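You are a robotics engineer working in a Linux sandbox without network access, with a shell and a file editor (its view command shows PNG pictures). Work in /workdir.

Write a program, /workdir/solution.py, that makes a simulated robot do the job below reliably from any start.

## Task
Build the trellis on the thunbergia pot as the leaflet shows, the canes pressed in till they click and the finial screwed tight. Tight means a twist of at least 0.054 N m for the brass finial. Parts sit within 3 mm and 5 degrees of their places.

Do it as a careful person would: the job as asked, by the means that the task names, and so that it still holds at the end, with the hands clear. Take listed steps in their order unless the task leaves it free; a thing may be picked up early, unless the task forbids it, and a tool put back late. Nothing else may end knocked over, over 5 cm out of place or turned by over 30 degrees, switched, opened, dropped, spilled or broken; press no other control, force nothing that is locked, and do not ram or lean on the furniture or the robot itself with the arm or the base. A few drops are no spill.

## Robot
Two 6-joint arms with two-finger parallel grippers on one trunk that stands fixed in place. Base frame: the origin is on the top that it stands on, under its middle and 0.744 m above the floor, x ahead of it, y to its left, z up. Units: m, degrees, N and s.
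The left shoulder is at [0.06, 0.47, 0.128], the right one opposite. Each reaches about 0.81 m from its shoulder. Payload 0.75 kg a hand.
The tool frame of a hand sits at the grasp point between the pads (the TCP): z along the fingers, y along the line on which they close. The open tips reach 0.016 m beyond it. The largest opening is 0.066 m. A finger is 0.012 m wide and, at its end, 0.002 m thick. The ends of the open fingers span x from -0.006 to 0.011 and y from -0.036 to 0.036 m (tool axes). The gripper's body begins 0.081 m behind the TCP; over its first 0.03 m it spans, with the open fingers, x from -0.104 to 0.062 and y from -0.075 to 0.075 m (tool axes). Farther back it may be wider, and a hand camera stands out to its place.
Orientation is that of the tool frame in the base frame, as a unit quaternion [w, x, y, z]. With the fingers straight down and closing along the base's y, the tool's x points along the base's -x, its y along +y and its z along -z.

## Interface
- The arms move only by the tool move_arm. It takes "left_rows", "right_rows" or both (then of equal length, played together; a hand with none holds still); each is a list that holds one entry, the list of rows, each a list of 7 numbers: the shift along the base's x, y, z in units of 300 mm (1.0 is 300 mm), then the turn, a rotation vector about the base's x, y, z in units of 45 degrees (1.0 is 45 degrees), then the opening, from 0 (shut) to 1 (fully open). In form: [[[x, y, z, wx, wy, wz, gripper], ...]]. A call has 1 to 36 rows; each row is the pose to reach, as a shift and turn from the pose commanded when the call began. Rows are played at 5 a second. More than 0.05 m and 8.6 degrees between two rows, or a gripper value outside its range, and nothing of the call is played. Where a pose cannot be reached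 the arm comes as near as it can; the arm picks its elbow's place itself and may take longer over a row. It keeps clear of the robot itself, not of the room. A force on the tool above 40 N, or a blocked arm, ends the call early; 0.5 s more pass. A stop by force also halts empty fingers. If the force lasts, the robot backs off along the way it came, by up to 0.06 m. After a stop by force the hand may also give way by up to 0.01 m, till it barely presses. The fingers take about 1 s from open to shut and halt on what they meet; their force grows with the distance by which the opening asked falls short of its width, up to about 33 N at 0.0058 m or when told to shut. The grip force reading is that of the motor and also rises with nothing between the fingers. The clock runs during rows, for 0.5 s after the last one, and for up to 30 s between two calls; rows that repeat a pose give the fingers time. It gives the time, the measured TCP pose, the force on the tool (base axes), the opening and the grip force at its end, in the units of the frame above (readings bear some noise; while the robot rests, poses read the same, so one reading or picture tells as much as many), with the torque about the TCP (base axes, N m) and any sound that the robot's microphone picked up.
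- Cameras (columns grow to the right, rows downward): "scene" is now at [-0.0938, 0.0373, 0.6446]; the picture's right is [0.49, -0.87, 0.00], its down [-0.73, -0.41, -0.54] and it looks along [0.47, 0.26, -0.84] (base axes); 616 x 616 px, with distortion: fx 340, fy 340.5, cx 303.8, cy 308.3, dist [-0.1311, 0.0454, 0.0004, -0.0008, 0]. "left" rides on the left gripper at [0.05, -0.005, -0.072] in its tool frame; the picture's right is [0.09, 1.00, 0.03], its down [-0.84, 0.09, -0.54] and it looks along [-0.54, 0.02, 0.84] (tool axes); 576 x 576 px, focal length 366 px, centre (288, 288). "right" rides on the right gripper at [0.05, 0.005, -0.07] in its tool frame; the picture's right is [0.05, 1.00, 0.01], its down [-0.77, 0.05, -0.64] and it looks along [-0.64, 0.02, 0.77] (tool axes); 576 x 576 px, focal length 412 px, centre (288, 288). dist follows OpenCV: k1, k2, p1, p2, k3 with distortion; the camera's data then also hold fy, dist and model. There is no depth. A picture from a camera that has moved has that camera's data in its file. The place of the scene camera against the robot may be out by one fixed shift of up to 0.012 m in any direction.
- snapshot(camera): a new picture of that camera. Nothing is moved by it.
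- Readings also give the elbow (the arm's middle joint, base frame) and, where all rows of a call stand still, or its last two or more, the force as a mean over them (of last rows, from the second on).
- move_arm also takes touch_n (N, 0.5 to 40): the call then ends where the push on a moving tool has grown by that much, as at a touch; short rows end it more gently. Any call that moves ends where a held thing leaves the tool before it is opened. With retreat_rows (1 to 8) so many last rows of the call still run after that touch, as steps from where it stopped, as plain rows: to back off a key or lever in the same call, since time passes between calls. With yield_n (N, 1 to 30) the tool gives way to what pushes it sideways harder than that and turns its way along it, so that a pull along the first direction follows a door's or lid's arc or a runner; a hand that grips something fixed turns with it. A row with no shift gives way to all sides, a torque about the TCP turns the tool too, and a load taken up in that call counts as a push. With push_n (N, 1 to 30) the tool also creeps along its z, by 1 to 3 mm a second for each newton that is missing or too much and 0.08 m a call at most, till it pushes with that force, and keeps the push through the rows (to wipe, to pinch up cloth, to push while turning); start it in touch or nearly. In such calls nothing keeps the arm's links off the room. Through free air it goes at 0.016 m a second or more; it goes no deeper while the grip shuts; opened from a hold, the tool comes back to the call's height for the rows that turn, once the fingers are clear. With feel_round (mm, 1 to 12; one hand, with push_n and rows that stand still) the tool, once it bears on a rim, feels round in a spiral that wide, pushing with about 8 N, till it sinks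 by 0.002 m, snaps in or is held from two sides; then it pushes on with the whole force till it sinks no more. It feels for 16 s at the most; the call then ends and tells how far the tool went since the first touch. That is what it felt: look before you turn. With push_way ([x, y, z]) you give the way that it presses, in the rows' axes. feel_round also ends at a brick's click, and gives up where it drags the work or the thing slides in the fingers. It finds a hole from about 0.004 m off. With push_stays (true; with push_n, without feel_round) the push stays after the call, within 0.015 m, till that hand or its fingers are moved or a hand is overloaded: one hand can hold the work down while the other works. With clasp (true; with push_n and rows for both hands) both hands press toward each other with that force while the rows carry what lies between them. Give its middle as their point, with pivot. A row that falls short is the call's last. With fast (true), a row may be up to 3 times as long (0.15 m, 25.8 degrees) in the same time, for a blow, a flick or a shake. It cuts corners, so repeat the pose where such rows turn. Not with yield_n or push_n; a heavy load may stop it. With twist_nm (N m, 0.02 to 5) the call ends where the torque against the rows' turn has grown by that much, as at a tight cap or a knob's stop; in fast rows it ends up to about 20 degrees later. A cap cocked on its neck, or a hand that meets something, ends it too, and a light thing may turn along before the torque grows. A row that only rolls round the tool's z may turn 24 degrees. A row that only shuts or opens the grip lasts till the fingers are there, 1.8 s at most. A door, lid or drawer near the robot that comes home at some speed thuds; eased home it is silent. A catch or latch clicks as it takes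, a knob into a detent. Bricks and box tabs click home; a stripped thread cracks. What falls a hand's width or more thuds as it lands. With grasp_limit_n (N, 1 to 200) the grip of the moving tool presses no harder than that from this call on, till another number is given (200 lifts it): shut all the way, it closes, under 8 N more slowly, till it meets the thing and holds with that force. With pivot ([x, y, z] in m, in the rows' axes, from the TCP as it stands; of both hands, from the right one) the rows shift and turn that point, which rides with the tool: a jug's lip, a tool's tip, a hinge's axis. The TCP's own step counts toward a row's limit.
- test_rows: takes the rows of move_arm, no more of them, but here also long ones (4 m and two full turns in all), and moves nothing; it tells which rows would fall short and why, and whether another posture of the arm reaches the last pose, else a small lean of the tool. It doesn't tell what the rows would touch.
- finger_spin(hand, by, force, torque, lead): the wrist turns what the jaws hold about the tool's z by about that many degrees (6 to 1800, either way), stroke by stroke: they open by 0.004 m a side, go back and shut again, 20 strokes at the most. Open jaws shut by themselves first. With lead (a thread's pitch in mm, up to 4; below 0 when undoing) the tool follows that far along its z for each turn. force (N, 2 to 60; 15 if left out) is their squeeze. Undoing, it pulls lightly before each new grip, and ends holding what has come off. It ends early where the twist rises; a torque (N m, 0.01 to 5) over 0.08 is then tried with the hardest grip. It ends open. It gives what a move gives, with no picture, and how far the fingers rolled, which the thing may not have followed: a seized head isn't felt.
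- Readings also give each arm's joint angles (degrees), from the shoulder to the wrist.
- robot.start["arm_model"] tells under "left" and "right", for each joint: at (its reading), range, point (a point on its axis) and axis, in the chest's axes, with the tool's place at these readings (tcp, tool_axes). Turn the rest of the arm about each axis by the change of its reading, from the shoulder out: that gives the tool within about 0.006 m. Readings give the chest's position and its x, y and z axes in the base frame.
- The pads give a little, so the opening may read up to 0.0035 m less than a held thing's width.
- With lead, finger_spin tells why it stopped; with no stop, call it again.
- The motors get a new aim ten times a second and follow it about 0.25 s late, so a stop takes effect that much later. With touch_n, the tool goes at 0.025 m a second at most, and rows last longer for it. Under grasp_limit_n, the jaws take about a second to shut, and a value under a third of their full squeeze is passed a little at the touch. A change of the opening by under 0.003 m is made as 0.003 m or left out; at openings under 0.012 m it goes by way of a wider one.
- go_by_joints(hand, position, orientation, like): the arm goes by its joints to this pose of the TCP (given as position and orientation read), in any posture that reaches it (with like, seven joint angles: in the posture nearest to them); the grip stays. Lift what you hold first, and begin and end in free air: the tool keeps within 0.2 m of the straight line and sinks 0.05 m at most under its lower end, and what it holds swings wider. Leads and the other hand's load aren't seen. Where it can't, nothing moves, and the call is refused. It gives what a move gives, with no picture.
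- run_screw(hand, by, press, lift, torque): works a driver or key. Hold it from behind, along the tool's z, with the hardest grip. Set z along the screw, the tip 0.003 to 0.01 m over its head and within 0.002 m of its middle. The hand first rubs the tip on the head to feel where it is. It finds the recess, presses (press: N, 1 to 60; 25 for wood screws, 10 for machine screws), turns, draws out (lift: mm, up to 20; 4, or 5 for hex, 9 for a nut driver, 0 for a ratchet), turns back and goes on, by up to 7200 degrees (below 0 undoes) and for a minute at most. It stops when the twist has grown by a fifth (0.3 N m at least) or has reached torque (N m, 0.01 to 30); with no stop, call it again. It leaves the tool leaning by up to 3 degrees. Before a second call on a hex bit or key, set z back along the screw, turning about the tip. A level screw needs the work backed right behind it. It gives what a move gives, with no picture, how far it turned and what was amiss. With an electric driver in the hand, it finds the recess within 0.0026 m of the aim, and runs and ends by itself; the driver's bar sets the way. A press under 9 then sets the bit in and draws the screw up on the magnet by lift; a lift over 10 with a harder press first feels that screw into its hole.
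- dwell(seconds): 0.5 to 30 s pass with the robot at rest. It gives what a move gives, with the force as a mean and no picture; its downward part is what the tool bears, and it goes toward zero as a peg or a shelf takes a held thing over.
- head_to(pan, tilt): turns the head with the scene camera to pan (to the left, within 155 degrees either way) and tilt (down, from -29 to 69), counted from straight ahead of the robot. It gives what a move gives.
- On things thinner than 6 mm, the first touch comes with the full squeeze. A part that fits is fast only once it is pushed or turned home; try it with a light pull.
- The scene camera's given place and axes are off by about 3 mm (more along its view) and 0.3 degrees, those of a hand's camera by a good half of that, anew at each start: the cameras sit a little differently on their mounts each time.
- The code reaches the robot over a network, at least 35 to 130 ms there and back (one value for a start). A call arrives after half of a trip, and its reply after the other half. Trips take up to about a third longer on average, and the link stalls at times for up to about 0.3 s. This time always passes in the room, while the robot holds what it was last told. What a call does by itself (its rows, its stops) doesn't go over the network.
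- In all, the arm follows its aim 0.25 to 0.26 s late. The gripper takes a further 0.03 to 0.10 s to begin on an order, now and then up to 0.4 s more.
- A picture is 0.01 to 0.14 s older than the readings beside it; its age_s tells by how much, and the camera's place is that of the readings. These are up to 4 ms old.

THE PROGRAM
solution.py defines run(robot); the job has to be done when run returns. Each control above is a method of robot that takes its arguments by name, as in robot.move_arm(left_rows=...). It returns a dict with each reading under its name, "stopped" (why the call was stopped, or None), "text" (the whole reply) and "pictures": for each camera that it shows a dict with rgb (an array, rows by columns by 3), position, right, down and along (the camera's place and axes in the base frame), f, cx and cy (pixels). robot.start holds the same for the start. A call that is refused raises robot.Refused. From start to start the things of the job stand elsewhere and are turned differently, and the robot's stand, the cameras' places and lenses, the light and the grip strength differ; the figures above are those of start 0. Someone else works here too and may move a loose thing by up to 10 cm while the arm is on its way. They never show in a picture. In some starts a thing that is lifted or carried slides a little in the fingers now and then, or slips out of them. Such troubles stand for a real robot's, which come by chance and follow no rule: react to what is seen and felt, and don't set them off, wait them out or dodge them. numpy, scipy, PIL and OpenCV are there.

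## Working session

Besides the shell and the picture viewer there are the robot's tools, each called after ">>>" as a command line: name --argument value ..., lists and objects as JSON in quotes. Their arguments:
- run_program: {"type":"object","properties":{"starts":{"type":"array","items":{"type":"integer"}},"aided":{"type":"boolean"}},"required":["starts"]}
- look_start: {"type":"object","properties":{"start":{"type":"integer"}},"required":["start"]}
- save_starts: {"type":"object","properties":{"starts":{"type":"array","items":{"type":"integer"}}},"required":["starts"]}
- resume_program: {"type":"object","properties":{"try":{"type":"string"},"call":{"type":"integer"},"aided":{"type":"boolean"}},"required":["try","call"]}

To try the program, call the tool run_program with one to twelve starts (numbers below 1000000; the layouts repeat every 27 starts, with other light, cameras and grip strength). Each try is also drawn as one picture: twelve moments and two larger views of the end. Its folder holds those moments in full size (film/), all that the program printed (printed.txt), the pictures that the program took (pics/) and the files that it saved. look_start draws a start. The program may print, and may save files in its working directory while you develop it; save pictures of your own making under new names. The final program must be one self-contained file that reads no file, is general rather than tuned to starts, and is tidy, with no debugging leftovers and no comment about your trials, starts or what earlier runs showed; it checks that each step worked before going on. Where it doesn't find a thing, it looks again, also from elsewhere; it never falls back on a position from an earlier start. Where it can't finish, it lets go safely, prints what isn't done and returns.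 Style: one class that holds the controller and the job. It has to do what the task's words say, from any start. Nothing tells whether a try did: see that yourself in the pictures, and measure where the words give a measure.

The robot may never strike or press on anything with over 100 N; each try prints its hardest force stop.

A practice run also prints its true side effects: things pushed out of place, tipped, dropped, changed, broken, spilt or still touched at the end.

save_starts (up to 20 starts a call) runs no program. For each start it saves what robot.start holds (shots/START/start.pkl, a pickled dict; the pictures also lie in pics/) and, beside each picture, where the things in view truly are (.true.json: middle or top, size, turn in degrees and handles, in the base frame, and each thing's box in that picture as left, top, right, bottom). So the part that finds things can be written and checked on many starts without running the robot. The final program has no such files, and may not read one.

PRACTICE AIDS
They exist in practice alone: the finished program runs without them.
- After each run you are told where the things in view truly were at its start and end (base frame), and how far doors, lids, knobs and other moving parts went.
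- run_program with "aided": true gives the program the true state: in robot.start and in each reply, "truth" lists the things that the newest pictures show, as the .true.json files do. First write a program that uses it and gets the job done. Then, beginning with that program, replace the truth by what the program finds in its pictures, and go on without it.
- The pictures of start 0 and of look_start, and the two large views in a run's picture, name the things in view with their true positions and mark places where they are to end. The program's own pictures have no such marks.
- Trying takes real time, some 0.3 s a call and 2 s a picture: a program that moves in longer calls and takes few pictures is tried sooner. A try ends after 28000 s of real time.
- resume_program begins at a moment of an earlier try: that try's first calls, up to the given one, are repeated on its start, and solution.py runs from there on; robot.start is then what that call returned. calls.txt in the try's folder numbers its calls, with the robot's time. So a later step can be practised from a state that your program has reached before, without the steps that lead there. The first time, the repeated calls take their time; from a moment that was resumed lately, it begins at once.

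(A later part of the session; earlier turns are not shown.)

```bash
cd /workdir/dev && cat src/4_vision* src/5_estimate*
```

```text
# ---------------------------------------------------------------- pictures

def make_view(picture):
    """A picture as a camera model and one image per colour that is bright where that colour is."""
    rgb = cv2.GaussianBlur(picture["rgb"].astype(np.float32), (0, 0), 0.8)
    light = rgb.mean(axis=2)
    grey = rgb[(np.ptp(rgb, axis=2) < 0.3 * light) & (light > np.percentile(light, 55)) & (rgb.max(axis=2) < 250)]
    if len(grey) > 5000:
        white = np.median(grey, axis=0)
        rgb = rgb * (white.mean() / white)
    red, green, blue = np.moveaxis(rgb, 2, 0)
    light = rgb.mean(axis=2)
    colours = np.stack([red - (green + blue) / 2, green - red, -light - 1.5 * np.ptp(rgb, axis=2),
                        10 * ((red + green) / 2 - blue) / np.sqrt(2 * light + 20), blue, 2 * light])
    u, _, vt = np.linalg.svd(np.array([picture["right"], picture["down"], picture["along"]]).T)
    pose = shift(picture["position"])
    pose[:3, :3] = u @ vt
    leafy = cv2.resize(cv2.erode(colours[GREEN], np.ones((5, 5))), None, fx=2, fy=2) > 8
    return SimpleNamespace(rgb=rgb, colours=colours, leafy=leafy, pose=pose,
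                           focal=np.array([picture["f"], picture.get("fy", picture["f"])]),
                           centre=np.array([picture["cx"], picture["cy"]]),
                           distortion=np.array(picture.get("dist", np.zeros(5)), float))


def project(view, points):
    """Pixels of points that are given in the camera's frame."""
    xy = (points[..., :2] / points[..., 2:].clip(0.005)).clip(-3, 3)
    if view.distortion.any():
        k1, k2, p1, p2, k3 = view.distortion[:5]
        x, y = xy[..., 0], xy[..., 1]
        r2 = x * x + y * y
        radial = 1 + r2.clip(max=2) * (k1 + r2.clip(max=2) * (k2 + r2.clip(max=2) * k3))
        xy = np.stack([x * radial + 2 * p1 * x * y + p2 * (r2 + 2 * x * x),
                       y * radial + 2 * p2 * x * y + p1 * (r2 + 2 * y * y)], axis=-1)
    return xy * view.focal + view.centre


def in_picture(view, pixels, border=3):
    return ((pixels >= border) & (pixels < np.array(view.rgb.shape[1::-1]) - border)).all(axis=-1)


def outline(view, part, pose, screens, border=3):
    """The edges that a part shows among other solids (camera frame): points, normals and colours."""
    solids = placed(part.solids, pose) + screens
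    depths = np.array([np.linalg.norm(corners.mean(axis=0)) for corners, _ in solids] + [np.inf])
    kinds = np.array([GREEN if colour == LEAF else colour for _, colour in solids] + [-1])
    height, width = view.rgb.shape[:2]
    front = np.full((2 * height, 2 * width), len(solids), np.uint8)
    gap, rows = (2.0 if view.distortion.any() else 4.0), [np.zeros((0, 7))]
    for index in np.argsort(-depths[:-1]):
        corners, colour = solids[index]
        if corners[:, 2].max() < 0.02:
            continue
        pixels = project(view, corners)
        hull = cv2.convexHull(pixels.astype(np.float32), returnPoints=False).ravel()
        behind = front.copy() if colour == LEAF else None
        cv2.fillConvexPoly(front, np.int32(32 * pixels[hull]), int(index), shift=4)
        if colour == LEAF:
            front = np.where(view.leafy, front, behind)
        if index < len(part.solids):
            ahead = np.roll(hull, -1)
            sides = pixels[ahead] - pixels[hull]
            lengths = np.linalg.norm(sides, axis=1) + 1e-9
            ends = np.cumsum(lengths)
            marks = np.arange(gap / 2, ends[-1], gap)
            side = np.searchsorted(ends, marks)
            left = ((ends[side] - marks) / lengths[side])[:, None]
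            rows.append(np.c_[corners[hull[side]] * left + corners[ahead[side]] * (1 - left),
                              sides[side, ::-1] * [1, -1] / lengths[side, None],
                              np.full(len(side), colour), np.ones(len(side))])
    rims = part.rims[inverse(pose)[2, 3] > part.rims[:, 2]]
    if len(rims):
        pixels, along, outward = (project(view, apply(pose, rims[:, :3] + step))
                                  for step in (0, 1e-4 * rims[:, 3:6], 1e-4 * rims[:, 6:9]))
        normals = (along - pixels)[:, ::-1] * [1, -1]
        normals *= (np.sign((normals * (outward - pixels)).sum(axis=1))
                    / (np.linalg.norm(normals, axis=1) + 1e-12))[:, None]
        # Where the wall under an edge shows, only the light tells the two apart.
        points = apply(pose, rims[:, :3])
        walled = ((rims[:, 6:9] @ pose[:3, :3].T) * points).sum(axis=1) < 0
        distinct = np.linalg.norm(pixels - np.roll(pixels, 1, axis=0), axis=1) > 0.7
        rows.append(np.c_[points, normals, np.where(walled, BRIGHT, rims[:, 9]), np.zeros(len(points))][distinct])
    rows = np.vstack(rows)
    points, normals, colours, silhouette = rows[:, :3], rows[:, 3:5], rows[:, 5].astype(int), rows[:, 6] > 0
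    pixels = project(view, points)
    seen = in_picture(view, pixels, border) & (points[:, 2] > 0.02)
    for step in (0.3 * gap, 0.75 * gap):
        x, y = np.rint(2 * (pixels + step * normals)).astype(int).T
        other = front[y.clip(0, 2 * height - 1), x.clip(0, 2 * width - 1)]
        seen &= depths[other] > np.linalg.norm(points, axis=1) - 0.018
        seen &= ~silhouette | ((kinds[other] != colours) & (kinds[other] != ROBOT))
    return apply(inverse(pose), points[seen]), normals[seen], colours[seen]


def find_edges(view, pixels, normals, colours, reach):
    """Where each colour falls off along its normal, within reach pixels, and whether it does at all."""
    steps = np.arange(-reach - 1, reach + 1.01, 0.5)
    line = pixels[:, None] + steps[:, None] * normals[:, None]
    values = map_coordinates(view.colours, [np.repeat(colours[:, None], len(steps), 1), line[..., 1], line[..., 0]],
                             order=1, mode="nearest")
    fall = values[:, :-2] - values[:, 2:]
    if not view.distortion.any():
        # From close by, the rims of glossy parts mirror their surroundings, so any change of colour counts.
        rgb = cv2.remap(view.rgb, line.astype(np.float32), None, cv2.INTER_LINEAR)
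        fall = (fall.clip(0) + np.linalg.norm(rgb[:, :-2] - rgb[:, 2:], axis=2)) / 2
    before, here, after, steps = fall[:, :-2], fall[:, 1:-1], fall[:, 2:], steps[2:-2]
    merit = np.sqrt(here.clip(0)) * np.exp(-0.5 * (steps / reach)**2) * (here >= before) * (here > after) * (here > 3)
    best = np.arange(len(pixels)), merit.argmax(axis=1)
    offsets = steps[best[1]] + 0.25 * (before - after)[best] / (before - 2 * here + after)[best].clip(max=-1e-6)
    return pixels + offsets.clip(-reach, reach)[:, None] * normals, merit[best] > 0


def hunt(view, edges, guess, start, doubt, reach):
    """The change of a guessed pose that lays edges best on the picture's, by a random search from coarse to fine."""
    points, normals, colours = (column[::1 + len(column) // 130] for column in edges)
    changes, root = np.array([start]), np.linalg.cholesky(doubt)
    slopes = np.zeros((*view.colours.shape, 2), np.float32)
    for width in np.geomspace(1, 4 / reach, 2 + int(np.log2(reach / 4))):
        blur = np.clip(reach * width / 10, 1.2, 6)
        for colour in np.unique(colours):
            smooth = cv2.GaussianBlur(view.colours[colour], (0, 0), blur) * blur / 48
            slopes[colour, 1:-1, 1:-1] = np.dstack([cv2.Sobel(smooth, -1, 1, 0), cv2.Sobel(smooth, -1, 0, 1)])[1:-1, 1:-1]
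        offspring = np.repeat(changes, int(500 + 30 * reach * width) // len(changes), axis=0)
        changes = np.vstack([changes, offspring + width * CHANCE.normal(size=offspring.shape) @ root.T])
        half = Rotation.from_rotvec(changes[:, 3:] / 2).inv().as_matrix()
        pixels = project(view, apply(guess, (points @ half + changes[:, None, :3]) @ half))
        x, y = np.moveaxis(np.rint(pixels).astype(int).clip(0, slopes.shape[1] - 1), 2, 0)
        merit = np.tanh(-np.einsum("spa,pa->sp", slopes[colours, y, x], normals)).mean(axis=1)
        changes = changes[np.argsort(((changes @ inverse(root).T)**2).sum(axis=1) / 300 - merit)[:25]]
    return changes[0]


def fit(view, part, guess, doubt, screens, start):
    """Fits a part's outline near a guessed pose in the camera's frame, whose covariance is doubt.

    It begins off the guess by start. Gives the pose, the share of the outline that was found and the fit's normal equations.
    """
    prior = np.diag(np.full(7, 1 / 0.4**2))
    prior[:6, :6] = inverse(doubt)
    state = np.r_[start, 0.0]
    result = SimpleNamespace(pose=guess, share=0.0, count=0, surprise=0.0, merit=0.0)

    def pixels_at(points, change):
        return project(view, apply(guess @ from_vector(state[:6] + change), points))

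    slope = jacobian(lambda change: pixels_at(part.bulk[:, :3], change), 6)[1]
    reach = min(110, 3 * np.sqrt(np.median(np.einsum("pai,ij,paj->pa", slope, doubt, slope).max(axis=1))))
    reaches = (4, 3, 2, 2) if view.distortion.any() else (9, 6, 4, 2.5, 2)
    if reach > reaches[0]:
        edges = outline(view, part, guess @ from_vector(start), screens, -reach / 4)
        if len(edges[0]) < 10:
            return result
        state[:6] = hunt(view, edges, guess, start, doubt, reach)
    for reach in reaches:
        points, normals, colours = outline(view, part, guess @ from_vector(state), screens)
        if len(points) < 10:
            return result
        goal, found = find_edges(view, pixels_at(points, 0), normals, colours, reach)
        for _ in range(2):
            # The seventh unknown is by how many pixels blur and shadow swell the outline.
            miss, slope = jacobian(lambda change: ((pixels_at(points, change[:6]) - goal) * normals).sum(axis=1)
                                   + state[6] + change[6], 7)
            weighted = slope.T * found / (1 + (2.5 * miss / reach)**2)**2 * min(2.5, 150 / len(points))
            state -= np.linalg.solve(weighted @ slope + prior, weighted @ miss + prior @ state)
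    pose = guess @ from_vector(state)
    miss, slope = jacobian(lambda change: ((project(view, apply(pose @ from_vector(change), points)) - goal)
                                           * normals).sum(axis=1) + state[6] + change[6], 7)
    good = found & (abs(miss) < np.maximum(1.0, part.blur * view.focal[0] / apply(pose, points)[:, 2]))
    weighted = slope.T * found / (1 + (miss / 0.8)**2)**2 * min(2.5, 150 / len(points))
    hessian, gradient = weighted @ slope, weighted @ miss
    swell = hessian[:6, 6] / (hessian[6, 6] + prior[6, 6])
    surprise = state[:6] @ prior[:6, :6] @ state[:6]
    return SimpleNamespace(pose=pose, share=good.mean(), count=good.sum(), pixels=pixels_at(points, 0), good=good,
                           surprise=surprise, merit=good.sum() / (len(good) + 3) - (surprise / 60)**2,
                           hessian=hessian[:6, :6] - np.outer(swell, hessian[6, :6]),
                           gradient=gradient[:6] - swell * (gradient[6] + prior[6, 6] * state[6]))


def scan(view, camera, part, floor, screens):
    """The likeliest poses of a part on a floor (a pose that also scales it), as (merit, pose).

    The picture, less the screens, is laid on level planes, where the part's marks are tried at each place.
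    """
    cell, image = 0.003, view.colours[part.colour] / part.contrast
    for corners, _ in screens:
        if corners[:, 2].min() > 0.02:
            cv2.fillConvexPoly(image, cv2.convexHull(np.int32(project(view, corners))), np.nan)
    grid = np.moveaxis(np.mgrid[-0.3:1.05:cell, -0.6:0.75:cell, :1], 0, -1)[:, :, 0]
    ground, planes = apply(inverse(camera), grid), {}

    def sample(point):
        height = round(point[2] / cell)
        if height not in planes:
            points = ground + height * cell * camera[2, :3]
            pixels = np.where(points[..., 2:] > 0.02, project(view, points), -9).astype(np.float32)
            planes[height] = cv2.remap(image, pixels, None, cv2.INTER_LINEAR, borderValue=np.nan)
        return np.roll(planes[height], -np.rint(point[:2] / cell).astype(int), axis=(0, 1))

    tries = [(angle, size) for angle in part.headings for size in part.sizes]
    best, which = np.zeros(grid.shape[:2], np.float32), np.zeros(grid.shape[:2], int)
    for index, (angle, size) in enumerate(tries):
        merit = sum(cv2.patchNaNs((sample(inside) - sample(outside)).clip(-1, 1), 0)
                    for inside, outside in apply(floor @ turn("z", angle), size * part.marks)) / len(part.marks)
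        best, which = np.maximum(best, merit), np.where(merit > best, index, which)
    peaks = np.argwhere((best == cv2.dilate(best, np.ones((15, 15)))) & (best > 0.4))
    return [(best[x, y], shift(grid[x, y] + floor[:3, 3]) @ turn("z", tries[which[x, y]][0]))
            for x, y in sorted(peaks, key=lambda peak: -best[tuple(peak)])[:6]]


# ---------------------------------------------------------------- the controller

def spread(shifts, turns):
    """Standard deviations of a pose, from millimetres and degrees."""
    return np.r_[np.broadcast_to(shifts, 3) / 1000, np.radians(np.broadcast_to(turns, 3))]


ARM_DOUBT = np.r_[np.radians([2.0] * 6), 0.03, 0.05, 0.1]
WANDER, FLEX, SLIDE = spread(0.6, 0.2), spread(1.5, 0.7), spread([3, 0.3, 4], [1, 7, 1])
SLACK, SAG = np.radians([0.12, 0.9, 0.38, 0.11, 0.15, 0.14]), np.r_[np.zeros(6), 0.068, 0, 0]
ON_TABLE, IN_BLOCK = spread([7, 7, 0.3], [0.2, 0.2, 10]), spread([2, 2, 0.5], [1, 1, 0.1])
NUDGE, PERCHED, ASKEW = spread([2, 2, 0], [0, 0, 2]), spread([1, 1, 3], [2, 2, 1]), spread(6, 5)
STIFFNESS, TOUCH = 1800, 8
TAKE_SPARE, RELEASE_SPARE = 0.013, 0.008
FENCE_SIDES, FENCE_MARGIN = around(36), 0.18
LOOSE, ATTEMPTS = ("table", "block"), 10


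class TrellisBuilder:
    """Does the job. Whatever doesn't go as planned raises a RuntimeError, on which its step is tried anew."""

    def __init__(self, robot):
        self.robot, self.read = robot, robot.start
        self.opening = dict.fromkeys(HANDS, FULL_OPENING)
        self.slack, self.way = dict.fromkeys(HANDS, SLACK), dict.fromkeys(HANDS, np.zeros(6))
        self.mount = {hand: inverse(self.read_tool(hand)) @ make_view(robot.start["pictures"][hand]).pose
                      for hand in HANDS}
        self.things = {name: SimpleNamespace(part=KIT.get(name, CANE), support=None, former=("table", shift(-UP)))
                       for name in [*KIT, *CANES]}
        self.extent = (np.array([*SHOULDER.values()]) @ FENCE_SIDES.T).max(axis=0)
        self.calibrated, self.working, self.aim, self.failed_aims, self.doubted = set(), None, None, [], None
        self.done, self.clicked = {}, False
        self.slots, self.state, self.covariance = {}, np.zeros(0), np.zeros((0, 0))
        self.renew("scale", [0.05], 0.97)
        self.renew("table", [0.006], -0.005)
        self.renew("scene camera", spread(7, 0.4))
        for hand in HANDS:
            self.renew(hand + " joints", ARM_DOUBT)
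            self.renew(hand + " camera", spread(2, 0.3))
            self.renew(hand + " wander", WANDER)

    # One Kalman filter holds the errors of arms and cameras and the pose of every part.

    def renew(self, name, deviations, value=0.0):
        """Starts an estimate afresh."""
        if name not in self.slots:
            self.slots[name] = len(self.state) + np.arange(len(deviations))
            self.state = np.pad(self.state, (0, len(deviations)))
            self.covariance = np.pad(self.covariance, (0, len(deviations)))
        self.fade(name, deviations, 0.0)
        self.state[self.slots[name]] = value

    def fade(self, name, deviations, kept):
        slot = self.slots[name]
        self.state[slot] *= kept
        self.covariance[slot] *= kept
        self.covariance[:, slot] *= kept
        self.loosen(name, np.sqrt(1 - kept**2) * np.array(deviations))

    def loosen(self, name, deviations):
        self.covariance[self.slots[name], self.slots[name]] += np.square(deviations)

    def value(self, name):
        return self.state[self.slots[name]]

    @property
    def scale(self):
        return self.value("scale")[0]

    @property
    def table(self):
        return self.value("table")[0]

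    def read_tool(self, hand):
        pose = shift(self.read[hand + "_position"])
        pose[:3, :3] = Rotation.from_quat(np.roll(self.read[hand + "_orientation"], -1)).as_matrix()
        return pose

    def joints(self, hand):
        return backward(hand, self.read_tool(hand))[0]

    def tools_at(self, hand, joints):
        """Where the tool truly is at rows of read joint angles."""
        true = joints + joint_errors(joints, self.value(hand + " joints"))
        return forward(hand, true)[0] @ from_vector(self.value(hand + " wander"))

    def joints_for(self, hand, tools):
        """Rows of read joint angles that truly bring the tool to these poses."""
        joints = true = backward(hand, tools @ inverse(from_vector(self.value(hand + " wander"))))
        for _ in range(2):
            joints = true - joint_errors(joints, self.value(hand + " joints"))
        return np.where(true[:, 2:3] < np.radians(16), -np.pi, joints)

    def tool(self, hand):
        return self.tools_at(hand, self.joints(hand))[0]

    def camera(self, name, view):
        error = from_vector(self.value(name + " camera"))
        if name == "scene":
            return shift(error[:3, 3]) @ view.pose @ shift(-error[:3, 3]) @ error
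        return self.tools_at(name, backward(name, view.pose @ inverse(self.mount[name])))[0] @ self.mount[name] @ error

    def frame(self, support):
        if support == "table":
            return shift(0, 0, self.table)
        return self.tool(support) if support in HANDS else self.pose(support)

    def pose(self, name):
        """Where a thing is or, while it is lost, where it last was."""
        thing = self.things[name]
        if not thing.support:
            return self.frame(thing.former[0]) @ thing.former[1]
        return self.frame(thing.support) @ thing.pivot @ from_vector(self.value(name)) @ thing.rest

    def put(self, name, support, pose, deviations):
        """Notes that a thing rests on the table, on another thing or in a hand."""
        thing, local = self.things[name], inverse(self.frame(support)) @ pose
        thing.support, thing.pivot = support, shift((PAD_MIDDLE, 0, 0.007) if support in HANDS else local[:3, 3])
        thing.rest = inverse(thing.pivot) @ local
        self.renew(name, deviations)

    def lose(self, name):
        for other, thing in self.things.items():
            if thing.support in HANDS and other == name:
                thing.support, thing.former = None, ("table", shift(self.pose(other)[:2, 3], -1))
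            elif thing.support and other == name or thing.support == name == "block":
                place = inverse(self.frame(thing.support)) @ self.pose(other)
                thing.support, thing.former = None, (thing.support, place)

    def base(self, name):
        """The table or the hand that bears a thing in the end; None while the thing is lost."""
        return self.base(self.things[name].support) if name in self.things else name

    def held(self, hand):
        return next((name for name, thing in self.things.items() if thing.support == hand), None)

    def middle(self, name):
        return apply(self.sized(self.pose(name)), self.things[name].part.bulk[:, :3].mean(axis=0))

    def resting(self, part):
        return self.sized(np.eye(4)) @ part.rest @ inverse(self.sized(np.eye(4)))

    def sized(self, pose):
        """A pose that also scales a model to the kit's size."""
        return pose @ np.diag([self.scale] * 3 + [1])

    def seen_from(self, camera, view, name):
        """A thing's pose in the camera's frame, in a world shrunk so that the kit has its nominal size."""
        pose = inverse(self.camera(camera, view)) @ self.pose(name)
        pose[:3, 3] /= self.scale
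        return pose

    def linearised(self, camera, view, name, origin):
        """How a thing's pose in the camera differs from origin, and how that changes with the state."""
        names, link = ["scale", "table"], name
        while link in self.things:
            names, link = names + [link], self.things[link].support
        names += [slot for slot in self.slots if slot.split()[0] in (camera, link) and slot != "table"]
        used, state = np.concatenate([self.slots[slot] for slot in names]), self.state

        def difference(change):
            self.state = state.copy()
            self.state[used] += change
            return to_vector(inverse(origin) @ self.seen_from(camera, view, name))

        slope = np.zeros((6, len(state)))
        miss, slope[:, used] = jacobian(difference, len(used))
        self.state = state
        return miss, slope

    def screens(self, camera, view, name=None):
        """The solids that may hide a thing, or else all known solids, in the frame that seen_from uses."""
        solids = [] if camera == "scene" else placed(
            [(corners, ROBOT) for corners in finger_hulls(self.read[camera + "_opening"])], self.tool(camera))
        for other in filter(self.base, self.things):
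            own = [] if name and other in (name, "block", "leaflet") else self.things[other].part.solids
            if other == "pot":
                beside = name != "pot" and (not name or self.things[name].support in LOOSE)
                own = PLANT + (POT_BODY if beside else [])
            solids += placed(own, self.sized(self.pose(other)))
        return placed(solids, inverse(self.sized(self.camera(camera, view))))

    def match(self, camera, view, name, tries=1):
        """The best of some fits of a thing's outline, which begin at its estimate and at random poses near it."""
        guess = self.seen_from(camera, view, name)
        slope = self.linearised(camera, view, name, guess)[1]
        doubt = slope @ self.covariance @ slope.T + np.diag(spread(0.3, 0.2)**2)
        part, screens, fits = self.things[name].part, self.screens(camera, view, name), []
        if part is CANE and self.things[name].support != "block" and not self.sits(name, self.next_seat, 0.008, 0.008):
            part = BARE_CANE
        for start in [np.zeros(6), *CHANCE.multivariate_normal(np.zeros(6), doubt / 2, tries - 1)]:
            fits.append(fit(view, part, guess, doubt, screens, start))
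            if fits[-1].merit > 0.9:
                break
        return max(fits, key=lambda found: found.merit)

    def measure(self, camera, view, name):
        """Looks for a thing where it should be, with more and more leeway; if it is there, all estimates learn."""
        support, firm, options = self.things[name].support, self.covariance, []
        leeways = {name: SLIDE if support in HANDS else NUDGE if support in LOOSE else PERCHED / 2}
        if camera not in (support, "scene"):
            leeways[camera + " wander"] = FLEX
        for level, tries, enough in ((0, 1, 0.9), (1, 2, 0.86), (2, 6, 0.0)):
            self.covariance = firm.copy()
            for slot, leeway in leeways.items():
                self.loosen(slot, leeway * np.repeat([level, level**2], 3))
            found = self.match(camera, view, name, tries)
            options.append((found.merit - level * (0.02 + 2 / (1 + found.count)), found, self.covariance))
            if found.merit > enough:
                break
        merit, found, covariance = max(options, key=lambda option: option[0])
        self.covariance = covariance if merit > 0.6 else firm
        if merit > 0.6:
            self.learn(camera, view, name, found)
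        return merit > 0.6

    def learn(self, camera, view, name, found):
        before = self.state
        for _ in range(2):
            miss, slope = self.linearised(camera, view, name, found.pose)
            doubt = slope @ self.covariance @ slope.T + np.diag(spread(0.15, 0.1)**2)
            gain = self.covariance @ slope.T @ inverse(np.eye(6) + found.hessian @ doubt)
            self.state = before - gain @ (found.hessian @ (miss + slope @ (before - self.state)) + found.gradient)
        self.covariance = self.covariance - gain @ found.hessian @ slope @ self.covariance
        self.covariance = (self.covariance + self.covariance.T) / 2

    def look(self, camera):
        return make_view(self.robot.snapshot(camera=camera)["pictures"][camera])

    def observe(self, hand, *names):
        """Measures what a hand holds and these things, of which the last must be in its place."""
        view, held = self.look(hand), self.held(hand)
        require(not held or self.measure(hand, view, held), f"the {held} doesn't show in the {hand} hand")
        if not [self.measure(hand, view, name) for name in names][-1]:
            self.doubted = names[-1]
            raise RuntimeError(f"the {names[-1]} doesn't show where it was")
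```

```bash
cd /workdir/dev && cat src/6_control* src/7_survey*
```

```text
    # Moving

    def call(self, control, **arguments):
        before = {hand: self.joints(hand) for hand in HANDS}
        self.read = getattr(self.robot, control)(**arguments)
        self.clicked |= any(sound in self.read["text"] for sound in ("snap", "click"))
        for hand in HANDS:
            gone, held = np.linalg.norm(self.joints(hand) - before[hand]), self.held(hand)
            self.fade(hand + " wander", WANDER, np.exp(-gone / 0.7))
            if held and self.read[hand + "_opening"] < 0.002:
                self.lose(held)
                raise RuntimeError(f"the {held} slipped out of the {hand} hand")
            if held and gone > 0.001:
                self.loosen(held, spread([0.2, 0.02, 0.3], [0.05, 0.4, 0.05]))
        return self.read

    def play(self, hand, tools, start=None, **options):
        """Plays read poses as rows that count from the present reading."""
        start, tools = self.read_tool(hand) if start is None else start, np.array(tools)
        turns = Rotation.from_matrix(tools[:, :3, :3] @ start[:3, :3].T).as_rotvec(degrees=True)
        rows = np.c_[(tools[:, :3, 3] - start[:3, 3]) / 0.3, turns / 45,
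                     np.full(len(tools), self.opening[hand] / FULL_OPENING)]
        reply = self.call("move_arm", **{hand + "_rows": [rows.tolist()]}, **options)
        require(not reply["stopped"], f"the {hand} arm was stopped: {reply['stopped']}")
        require("out of reach" not in reply["text"], f"the {hand} arm fell short of its aim")

    def follow(self, hand, waypoints, step=0.03):
        """Goes through rows of joint angles.

        The shoulder sags below its command, and friction keeps each joint short of it,
        so one that turns back first takes up that slack.
        """
        first, slack, former = self.joints(hand), self.slack[hand], self.way[hand]
        here, way, path = first, former, [first + slack * former]
        for waypoint in waypoints:
            before, way = way, np.where(abs(waypoint - here) > 0.0005, np.sign(waypoint - here), way)
            for goal in (here, waypoint)[int((way == before).all()):]:
                path += list(between(hand, path[-1], goal + slack * way, 0.03 if goal is here else step))
            here = waypoint
        near = abs(here - first).max() < 0.3
        path = np.array(path + path[-1:] * (2 if near else 4))
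        self.way[hand], tools = np.zeros(6), forward(hand, path - joint_errors(path, SAG))[0]
        for start in range(0, len(tools) - 1, 24):
            self.play(hand, tools[start + 1:start + 25], tools[start])
        if near:
            overshoot = (self.joints(hand) - here).clip(-0.01, 0.01) * (way - former)
            self.slack[hand] = (slack - overshoot / 12).clip(SLACK / 3, 3 * SLACK)
        self.way[hand] = way

    def line(self, hand, goal, step=0.015):
        """Moves the tool straight to a true pose nearby."""
        start = self.tool(hand)
        change = to_vector(inverse(start) @ goal)
        shares = np.linspace(0, 1, 2 + int(np.linalg.norm(change[:3]) / step))[1:]
        joints = self.joints_for(hand, np.array([start @ from_vector(share * change) for share in shares]))
        require(margins(joints[0]) > -4, f"the {hand} arm reaches no farther")
        self.follow(hand, joints[margins(joints) > -4])

    def rise(self, hand, height):
        self.settle(hand, shift(height * UP) @ self.tool(hand), within=0.004)

    def back_off(self, hand):
        self.settle(hand, self.tool(hand) @ shift(0, 0, -0.045), within=0.005)

    def settle(self, hand, goal, point=(0, 0, 0), within=0.0006):
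        """Moves on until a point of the tool lies where the goal pose has it, or the tool comes to bear."""
        for move in range(11):
            self.line(hand, goal)
            off = apply(self.tool(hand), point) - apply(goal, point)
            miss = np.linalg.norm(off * [1, 1, 0.4])
            if self.bearing(hand) > TOUCH and off[2] > -0.001:
                self.ease_off(hand)
                break
            if miss < within + 0.0001 * move:
                break
        require(miss < within + 0.003, f"the {hand} hand doesn't get to its aim")

    def set_opening(self, hand, opening):
        self.opening[hand] = opening
        self.play(hand, [self.read_tool(hand)] * 2)

    def push(self, hand, *forces):
        """Pushes down with one force after the other, till something clicks."""
        for force in forces:
            self.play(hand, [self.read_tool(hand)] * 12, push_n=force, push_way=[0, 0, -1])
            if self.clicked:
                break
        self.ease_off(hand)

    def ease_off(self, hand):
        """Takes the command back till the soft arm hardly bears on anything."""
        self.way[hand] = np.zeros(6)
        for _ in range(8):
            if self.bearing(hand) > TOUCH / 2:
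                self.play(hand, [shift(self.bearing(hand) / STIFFNESS * UP) @ self.read_tool(hand)] * 2)

    def bearing(self, hand):
        return self.read[hand + "_ft_force"][2]

    # Planning

    def posts(self, without=None):
        """Everything that stands in the way, as upright posts. A lost thing may well be near where it was."""
        rows = [[0, 0, 10, -1, self.table], MAST, ARM_BASES]
        for name, thing in self.things.items():
            if self.base(name) not in HANDS and name != without:
                bulk = thing.part.bulk[-1:] if thing.part is CANE and lean(self.pose(name)) < 10 else thing.part.bulk
                points, radii = apply(self.sized(self.pose(name)), bulk[:, :3]), self.scale * bulk[:, 3]
                rows.append(np.c_[points[:, :2], radii + 0.015 * (not self.base(name)),
                                  -np.ones(len(bulk)), points[:, 2] + radii])
        return np.vstack(rows)

    def room(self, hand, joints, posts, opening, load=()):
        """The least gap between the arm, with the balls of its load, and the posts, for rows of joint angles.

        Gaps count for less at the bulky parts, whose places are less sure than the fingers'.
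        Walls aren't seen, so the hand also keeps within a fence around the places where the kit has stood.
        """
        tools, limbs = forward(hand, joints + joint_errors(joints, self.value(hand + " joints")))
        bulk = np.vstack([hand_balls(opening), *load])
        points = bulk[:, :3] @ np.swapaxes(tools[:, :3, :3], 1, 2) + tools[:, None, :3, 3]
        fence = ((self.extent + FENCE_MARGIN - points @ FENCE_SIDES.T).min(axis=2) - bulk[:, 3]).min(axis=1)
        radii = np.r_[bulk[:, 3], LIMB_RADII]
        free = (gaps(np.hstack([points, limbs]), posts) - radii) * (0.018 / radii).clip(max=1)
        return np.minimum(fence, free.min(axis=1))

    def load(self, hand):
        name = self.held(hand)
        if not name:
            return ()
        bulk = self.things[name].part.bulk
        return np.c_[apply(inverse(self.tool(hand)) @ self.sized(self.pose(name)), bulk[:, :3]), bulk[:, 3]]

    def rate(self, hand, tools, posts, opening, lead=0.045):
        """A cost for each tool pose; infinite unless the arm can be there, and above and behind it by lead."""
        joints = np.array([self.joints_for(hand, poses)
                           for poses in (tools, shift(lead * UP) @ tools, tools @ shift(-lead * UP))])
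        margin = margins(joints).min(axis=0)
        able = (margin > 0) & (abs(joints - joints[0]).max(axis=(0, 2)) < 0.8)
        room = np.zeros(len(tools))
        for rows in joints[::-1] if lead else joints[:1]:
            room[able] = self.room(hand, rows[able], posts, opening)
            able &= room > 0.001
        costs = np.full(len(tools), np.inf)
        costs[able] = (3 * np.exp(-room[able] / 0.005) + 2 * np.exp(-margin[able] / 8)
                       + 3 * np.exp(-(np.degrees(joints[0, able, 4]) - 14) / 12))
        for failed, aim in self.failed_aims:
            costs += 2 * (failed == hand) * np.exp(-(((tools - aim) / [0.7, 0.7, 0.7, 0.1])**2).sum(axis=(1, 2)))
        return np.where(costs < 8, costs, np.inf)

    def best(self, hand, tools, costs):
        """The index of the tool pose that costs least, the way to it included."""
        require(np.isfinite(costs).any(), f"the {hand} arm finds no pose for its next move")
        return (costs + 0.2 * abs(self.joints_for(hand, tools) - self.joints(hand)).max(axis=1)).argmin()

    def route(self, hand, goal):
        """Waypoints of a short way to these joint angles that keeps the arm and its load clear of everything."""
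        start, posts, load = self.joints(hand), self.posts(), self.load(hand)
        opening = max(self.opening[hand], self.read[hand + "_opening"])
        ends = self.room(hand, np.array([start, goal]), posts, opening, load)

        def raised(joints, height):
            """The same wrist, higher and where need be nearer to the shoulder."""
            tool = shift(height * UP) @ forward(hand, joints)[0][0]
            wrist = tool[:3, 3] - HAND_LENGTH * tool[:3, 2] - SHOULDER[hand]
            tool[:2, 3] -= wrist[:2] * max(0, 1 - np.sqrt(max(0.01, 0.585**2 - wrist[2]**2)) / np.hypot(*wrist[:2]))
            return backward(hand, tool)[0]

        def tried(vias):
            """A way's cost, by its length and the gaps that it keeps; its least gap; its waypoints."""
            waypoints = np.vstack([np.clip(vias, JOINT_LOW + 0.14, JOINT_HIGH - 0.14), goal])
            path = np.vstack([start, *(between(hand, a, b, 0.015) for a, b in zip([start, *waypoints], waypoints))])
            gone = np.cumsum(np.linalg.norm(np.diff(forward(hand, path)[0][:, :3, 3], axis=0), axis=1))
            length = gone[-1] + 0.1 * np.linalg.norm(np.diff(path, axis=0), axis=1).sum()
            wanted = np.minimum(0.025, np.minimum(ends[0] + 0.2 * gone, ends[1] + 0.2 * (gone[-1] - gone)) - 0.002)
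            room = self.room(hand, path[1:], posts, opening, load)
            shortfall = (wanted - room).clip(0) / (room.clip(0) + 0.004)
            return SimpleNamespace(cost=length + shortfall.max() + shortfall.mean(), gap=room.min(), points=waypoints)

        heights = (0.03, 0.08, 0.16, 0.25)
        high = [np.r_[joints[0], np.radians([-25, 75]), joints[3:]] for joints in (start, goal)]
        options = ([np.linspace(start, goal, 4)[1:3]] + [[raised(start, up), *high, raised(goal, up)] for up in heights]
                   + [[raised(start, up), raised(goal, down)] for up in heights for down in heights])
        way = min(map(tried, options), key=lambda way: way.cost)
        for count in range(300):
            if count < 30 or way.gap < min(0.012, *ends) - 0.003:
                vias = CHANCE.normal(way.points[:-1], 0.2 * CHANCE.random()**2)
                way = min(way, tried(vias), key=lambda way: way.cost)
        require(way.gap > min(0.004, *ends) - 0.004, f"the {hand} arm finds no free way")
        return way.points

    def travel(self, hand, goal):
        """Takes the tool to a true pose, with the other arm out of the way."""
        if self.working not in (None, hand):
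            self.park(self.working)
        self.working, self.aim = hand, (hand, goal)
        joints = self.joints_for(hand, goal)[0]
        require(margins(joints) > -4, f"the {hand} arm doesn't reach its aim")
        self.follow(hand, self.route(hand, joints))

    def park(self, hand):
        folded = np.radians([[swing, -40, 105, 0, 112, 0] for swing in (0, -15, 15, -30, 30)])
        room = self.room(hand, folded, self.posts(), FULL_OPENING, self.load(hand))
        goal = folded[room.clip(max=0.06).argmax()]
        if abs(goal - self.joints(hand)).max() > 0.1:
            self.follow(hand, self.route(hand, goal))
        self.working = None if self.working == hand else self.working

    def viewpoints(self, hand, point, distance, slant=0):
        """Tool poses from which the hand's camera sees a point, and costs that favour this distance and slant."""
        angles, tilts, extras = np.mgrid[0:360:15, 0:61:15, 0:0.19:0.06].reshape(3, -1)
        tools = np.array([shift(point) @ turn("z", angle) @ from_above(tilt) @ shift(-CAMERA_IN_TOOL - far * SIGHT_LINE)
                          for angle, tilt, far in zip(angles, tilts, distance + extras)])
        costs = self.rate(hand, tools, self.posts() + [0, 0, 0.025, 0, 0.025], FULL_OPENING, 0.0)
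        rays = np.linspace(point, tools[:, :3, 3] + tools[:, :3, :3] @ CAMERA_IN_TOOL, 11, axis=1)[:, 3:]
        return tools, costs + abs(tilts - slant) / 30 + 12 * extras + 2 * (gaps(rays, self.posts()).min(axis=1) < 0.01)

    def switch_cost(self, hand):
        return 0.3 * (hand != self.working) + 0.5 * (hand not in self.calibrated)

    def grip_costs(self, name, poses, grips, spare, askew):
        """For each hand, pose, grip and spin, the cost of holding a thing there, the jaws opening by spare."""
        part = self.things[name].part
        tools = np.reshape(poses, (-1, 1, 1, 4, 4)) @ np.array(
            [[turn("z", spin) @ shift(self.scale * way.hold) @ way.tool for spin in part.spins] for way in grips])
        slope = abs(tools[..., 2, 1]) - abs(tools[..., 2, 1]).min(axis=2, keepdims=True)
        level = slope < askew
        costs = np.full((len(HANDS), *level.shape), np.inf)
        for hand, own in zip(HANDS, costs):
            own[level] = self.rate(hand, tools[level], self.posts(name), self.scale * part.width + spare)
        return costs + 6 * slope

    def placing_costs(self, name, poses):
        """For each hand, pose and grip, the cost of putting a thing there."""
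        grips = self.things[name].part.grips
        return self.grip_costs(name, poses, grips, RELEASE_SPARE, 0.1).min(axis=3) + [way.cost for way in grips]

    def taking_costs(self, name, grips):
        """For each hand, grip and spin, the cost of taking a thing from where it is."""
        costs = self.grip_costs(name, self.pose(name), grips, TAKE_SPARE, 0.4)[:, 0]
        return costs + np.array([self.switch_cost(hand) for hand in HANDS])[:, None, None]

    def stopovers(self, name, seat):
        """Free poses of a thing on the table, their costs by hand and grip, and the cost of going on to its seat."""
        part = self.things[name].part
        spots = np.mgrid[-0.1:0.7:0.05, -0.5:0.6:0.05, :1].reshape(3, -1).T + self.table * UP
        size = np.linalg.norm(apply(part.rest, part.bulk[:, :3])[:, :2], axis=1).max()
        free = gaps(spots, self.posts(name)[1:]) - size
        spots = spots[(spots @ FENCE_SIDES.T < self.extent).all(axis=1) & (free > 0.045)]
        poses = np.array([shift(spot) @ turn("z", angle) @ self.resting(part)
                          for spot in spots for angle in range(0, 360, 45)])
        costs = self.placing_costs(name, poses)
        onward = self.placing_costs(name, self.pose_of(seat)) if self.base(seat.support) else 0
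        return poses, costs, (costs + onward).min(axis=(0, 2))

    # Finding things

    def find(self, camera, view, name, support, poses, deviations):
        """Notes a thing at the one of these poses where its outline fits best, if it fits at any."""
        fits = []
        for pose in poses:
            self.put(name, support, pose, deviations)
            fits.append(self.match(camera, view, name, 1 if support in LOOSE else 8))
        found, pose = max(zip(fits, poses), key=lambda pair: pair[0].merit)
        if found.merit < self.things[name].part.sure:
            self.things[name].support = None
            return False
        # A place on the table was guessed from this same picture, so the guess itself tells nothing.
        self.put(name, support, pose, deviations + (support == "table") * spread([50, 50, 0], 0))
        self.learn(camera, view, name, found)
        self.extent = np.maximum(self.extent, FENCE_SIDES @ self.middle(name))
        return True

    def sightings(self, camera, view, part, height=0.0):
        """The likeliest places of a part at this height over the table, as (merit, pose)."""
        floor = self.sized(shift((self.table + self.scale * height) * UP))
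        return scan(view, self.camera(camera, view), part, floor, self.screens(camera, view))

    def vacant(self, pose):
        return all(np.linalg.norm((self.pose(name) - pose)[:3, 3]) > 0.02 for name in filter(self.base, CANES))

    def search(self, camera, view):
        """Looks in one picture for everything that is lost."""
        for name in self.lost():
            if name == "leaflet":
                for merit, pose in self.sightings(camera, view, LEAFLET)[:1]:
                    if merit > LEAFLET.sure:
                        self.put(name, "table", pose, np.zeros(6))
            else:
                any(self.find(camera, view, name, *guess) for guess in self.guesses(camera, view, self.things[name].part))

    def guesses(self, camera, view, part):
        """Where a lost part may be, the likeliest first, as (support, poses, deviations)."""
        for seat in SEATS:
            # From afar, leaves can pass for a cane in its seat.
            due = seat is self.next_seat and camera in HANDS or part is not CANE
            if due and seat.part is part and self.base(seat.support):
                yield seat.support, [self.pose_of(seat)], ASKEW
        if part is CANE and self.base("block"):
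            for hole in filter(self.vacant, map(shift, apply(self.sized(self.pose("block")), BLOCK_HOLES))):
                yield "block", [hole], IN_BLOCK
        for _, pose in self.sightings(camera, view, part):
            angles = (0, -20, 20, 160, 180, 200) if lean(part.rest) > 30 else (0, -5, 5)
            if part is POT:
                angles = heading(self.pose("pot")[:3, 0]) - heading(pose[:3, 0]) + np.arange(-40, 45, 10)
            yield "table", [pose @ turn("z", angle) @ self.resting(part) for angle in angles], ON_TABLE

    def face(self, point, distance, slant=0):
        """Turns the camera of the free hand that gets there best on a point; gives that hand."""
        options = {hand: self.viewpoints(hand, point, distance, slant) for hand in HANDS if not self.held(hand)}
        hand = min(options, key=lambda hand: options[hand][1].min() + self.switch_cost(hand))
        tool = options[hand][0][self.best(hand, *options[hand])]
        self.calibrate(hand)
        self.opening[hand] = FULL_OPENING
        self.travel(hand, tool)
        return hand

    def outlooks(self):
        """More and more views of the table: from the turned head, then from the hands."""
        pan, tilt = self.robot.start["head pan, tilt"]
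        for aside, down in ((-35, 66), (35, 66), (0, tilt)):
            self.call("head_to", pan=pan + aside, tilt=down)
            self.search("scene", self.look("scene"))
        points = [self.pose_of(self.next_seat)[:3, 3]] if self.base(self.next_seat.support) else []
        points += [self.pose(name)[:3, 3] + 0.15 * way for name in filter(self.base, ("pot", "block")) for way in around(4)]
        for point in points:
            if self.lost() and self.base("pot"):
                with suppress(RuntimeError):
                    hand = self.face(point, 0.27)
                    self.search(hand, self.look(hand))

    def lost(self):
        return [name for name, thing in self.things.items() if not thing.support]

    def survey(self):
        """Takes both arms out of the way, checks where the loose things are and finds the lost ones."""
        for hand in sorted(HANDS, key=lambda hand: hand != self.working):
            self.park(hand)
        view = self.look("scene")
        for name, thing in self.things.items():
            if self.base(name) == "table" and name != "leaflet" and not (name in CANES and name in self.done.values()):
                self.loosen(name, NUDGE * (thing.support in LOOSE))
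                if name == self.doubted and name in (*CANES, "pot") or not self.measure("scene", view, name):
                    # The pot's round rim hides a turn, which the parts on it show.
                    if thing.support in STACK:
                        self.lose("pot")
                    self.lose(name)
        self.doubted = None
        self.search("scene", view)
        if self.lost():
            self.outlooks()

    def calibrate(self, hand):
        """Looks at the pot with the wrist rolled three ways, which tells the errors of this arm and its camera."""
        rolls = [np.inf]
        for distance in (0.27, 0.22, 0.2) if hand not in self.calibrated else ():
            require(self.base("pot"), "the pot isn't found")
            tools, costs = self.viewpoints(hand, apply(self.pose("pot"), SOCKET_TOP * self.scale * UP), distance)
            fresh = abs(self.joints_for(hand, tools)[:, 5:] - rolls).min(axis=1).clip(max=1.1)
            self.opening[hand] = FULL_OPENING
            self.travel(hand, tools[self.best(hand, tools, costs - 4 * fresh)])
            self.observe(hand, "pot")
            rolls.append(self.joints(hand)[5])
        self.calibrated.add(hand)

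    def inspect(self, name):
        """Tells from close by how a lying thing is turned."""
        hand = self.face(self.middle(name), 0.2)
        view, middle = self.look(hand), shift(self.middle(name))
        poses = [middle @ turn("z", angle) @ inverse(middle) @ self.pose(name) for angle in range(0, 360, 30)]
        require(self.find(hand, view, name, "table", poses, ON_TABLE), f"the {name} doesn't show where it was")
```

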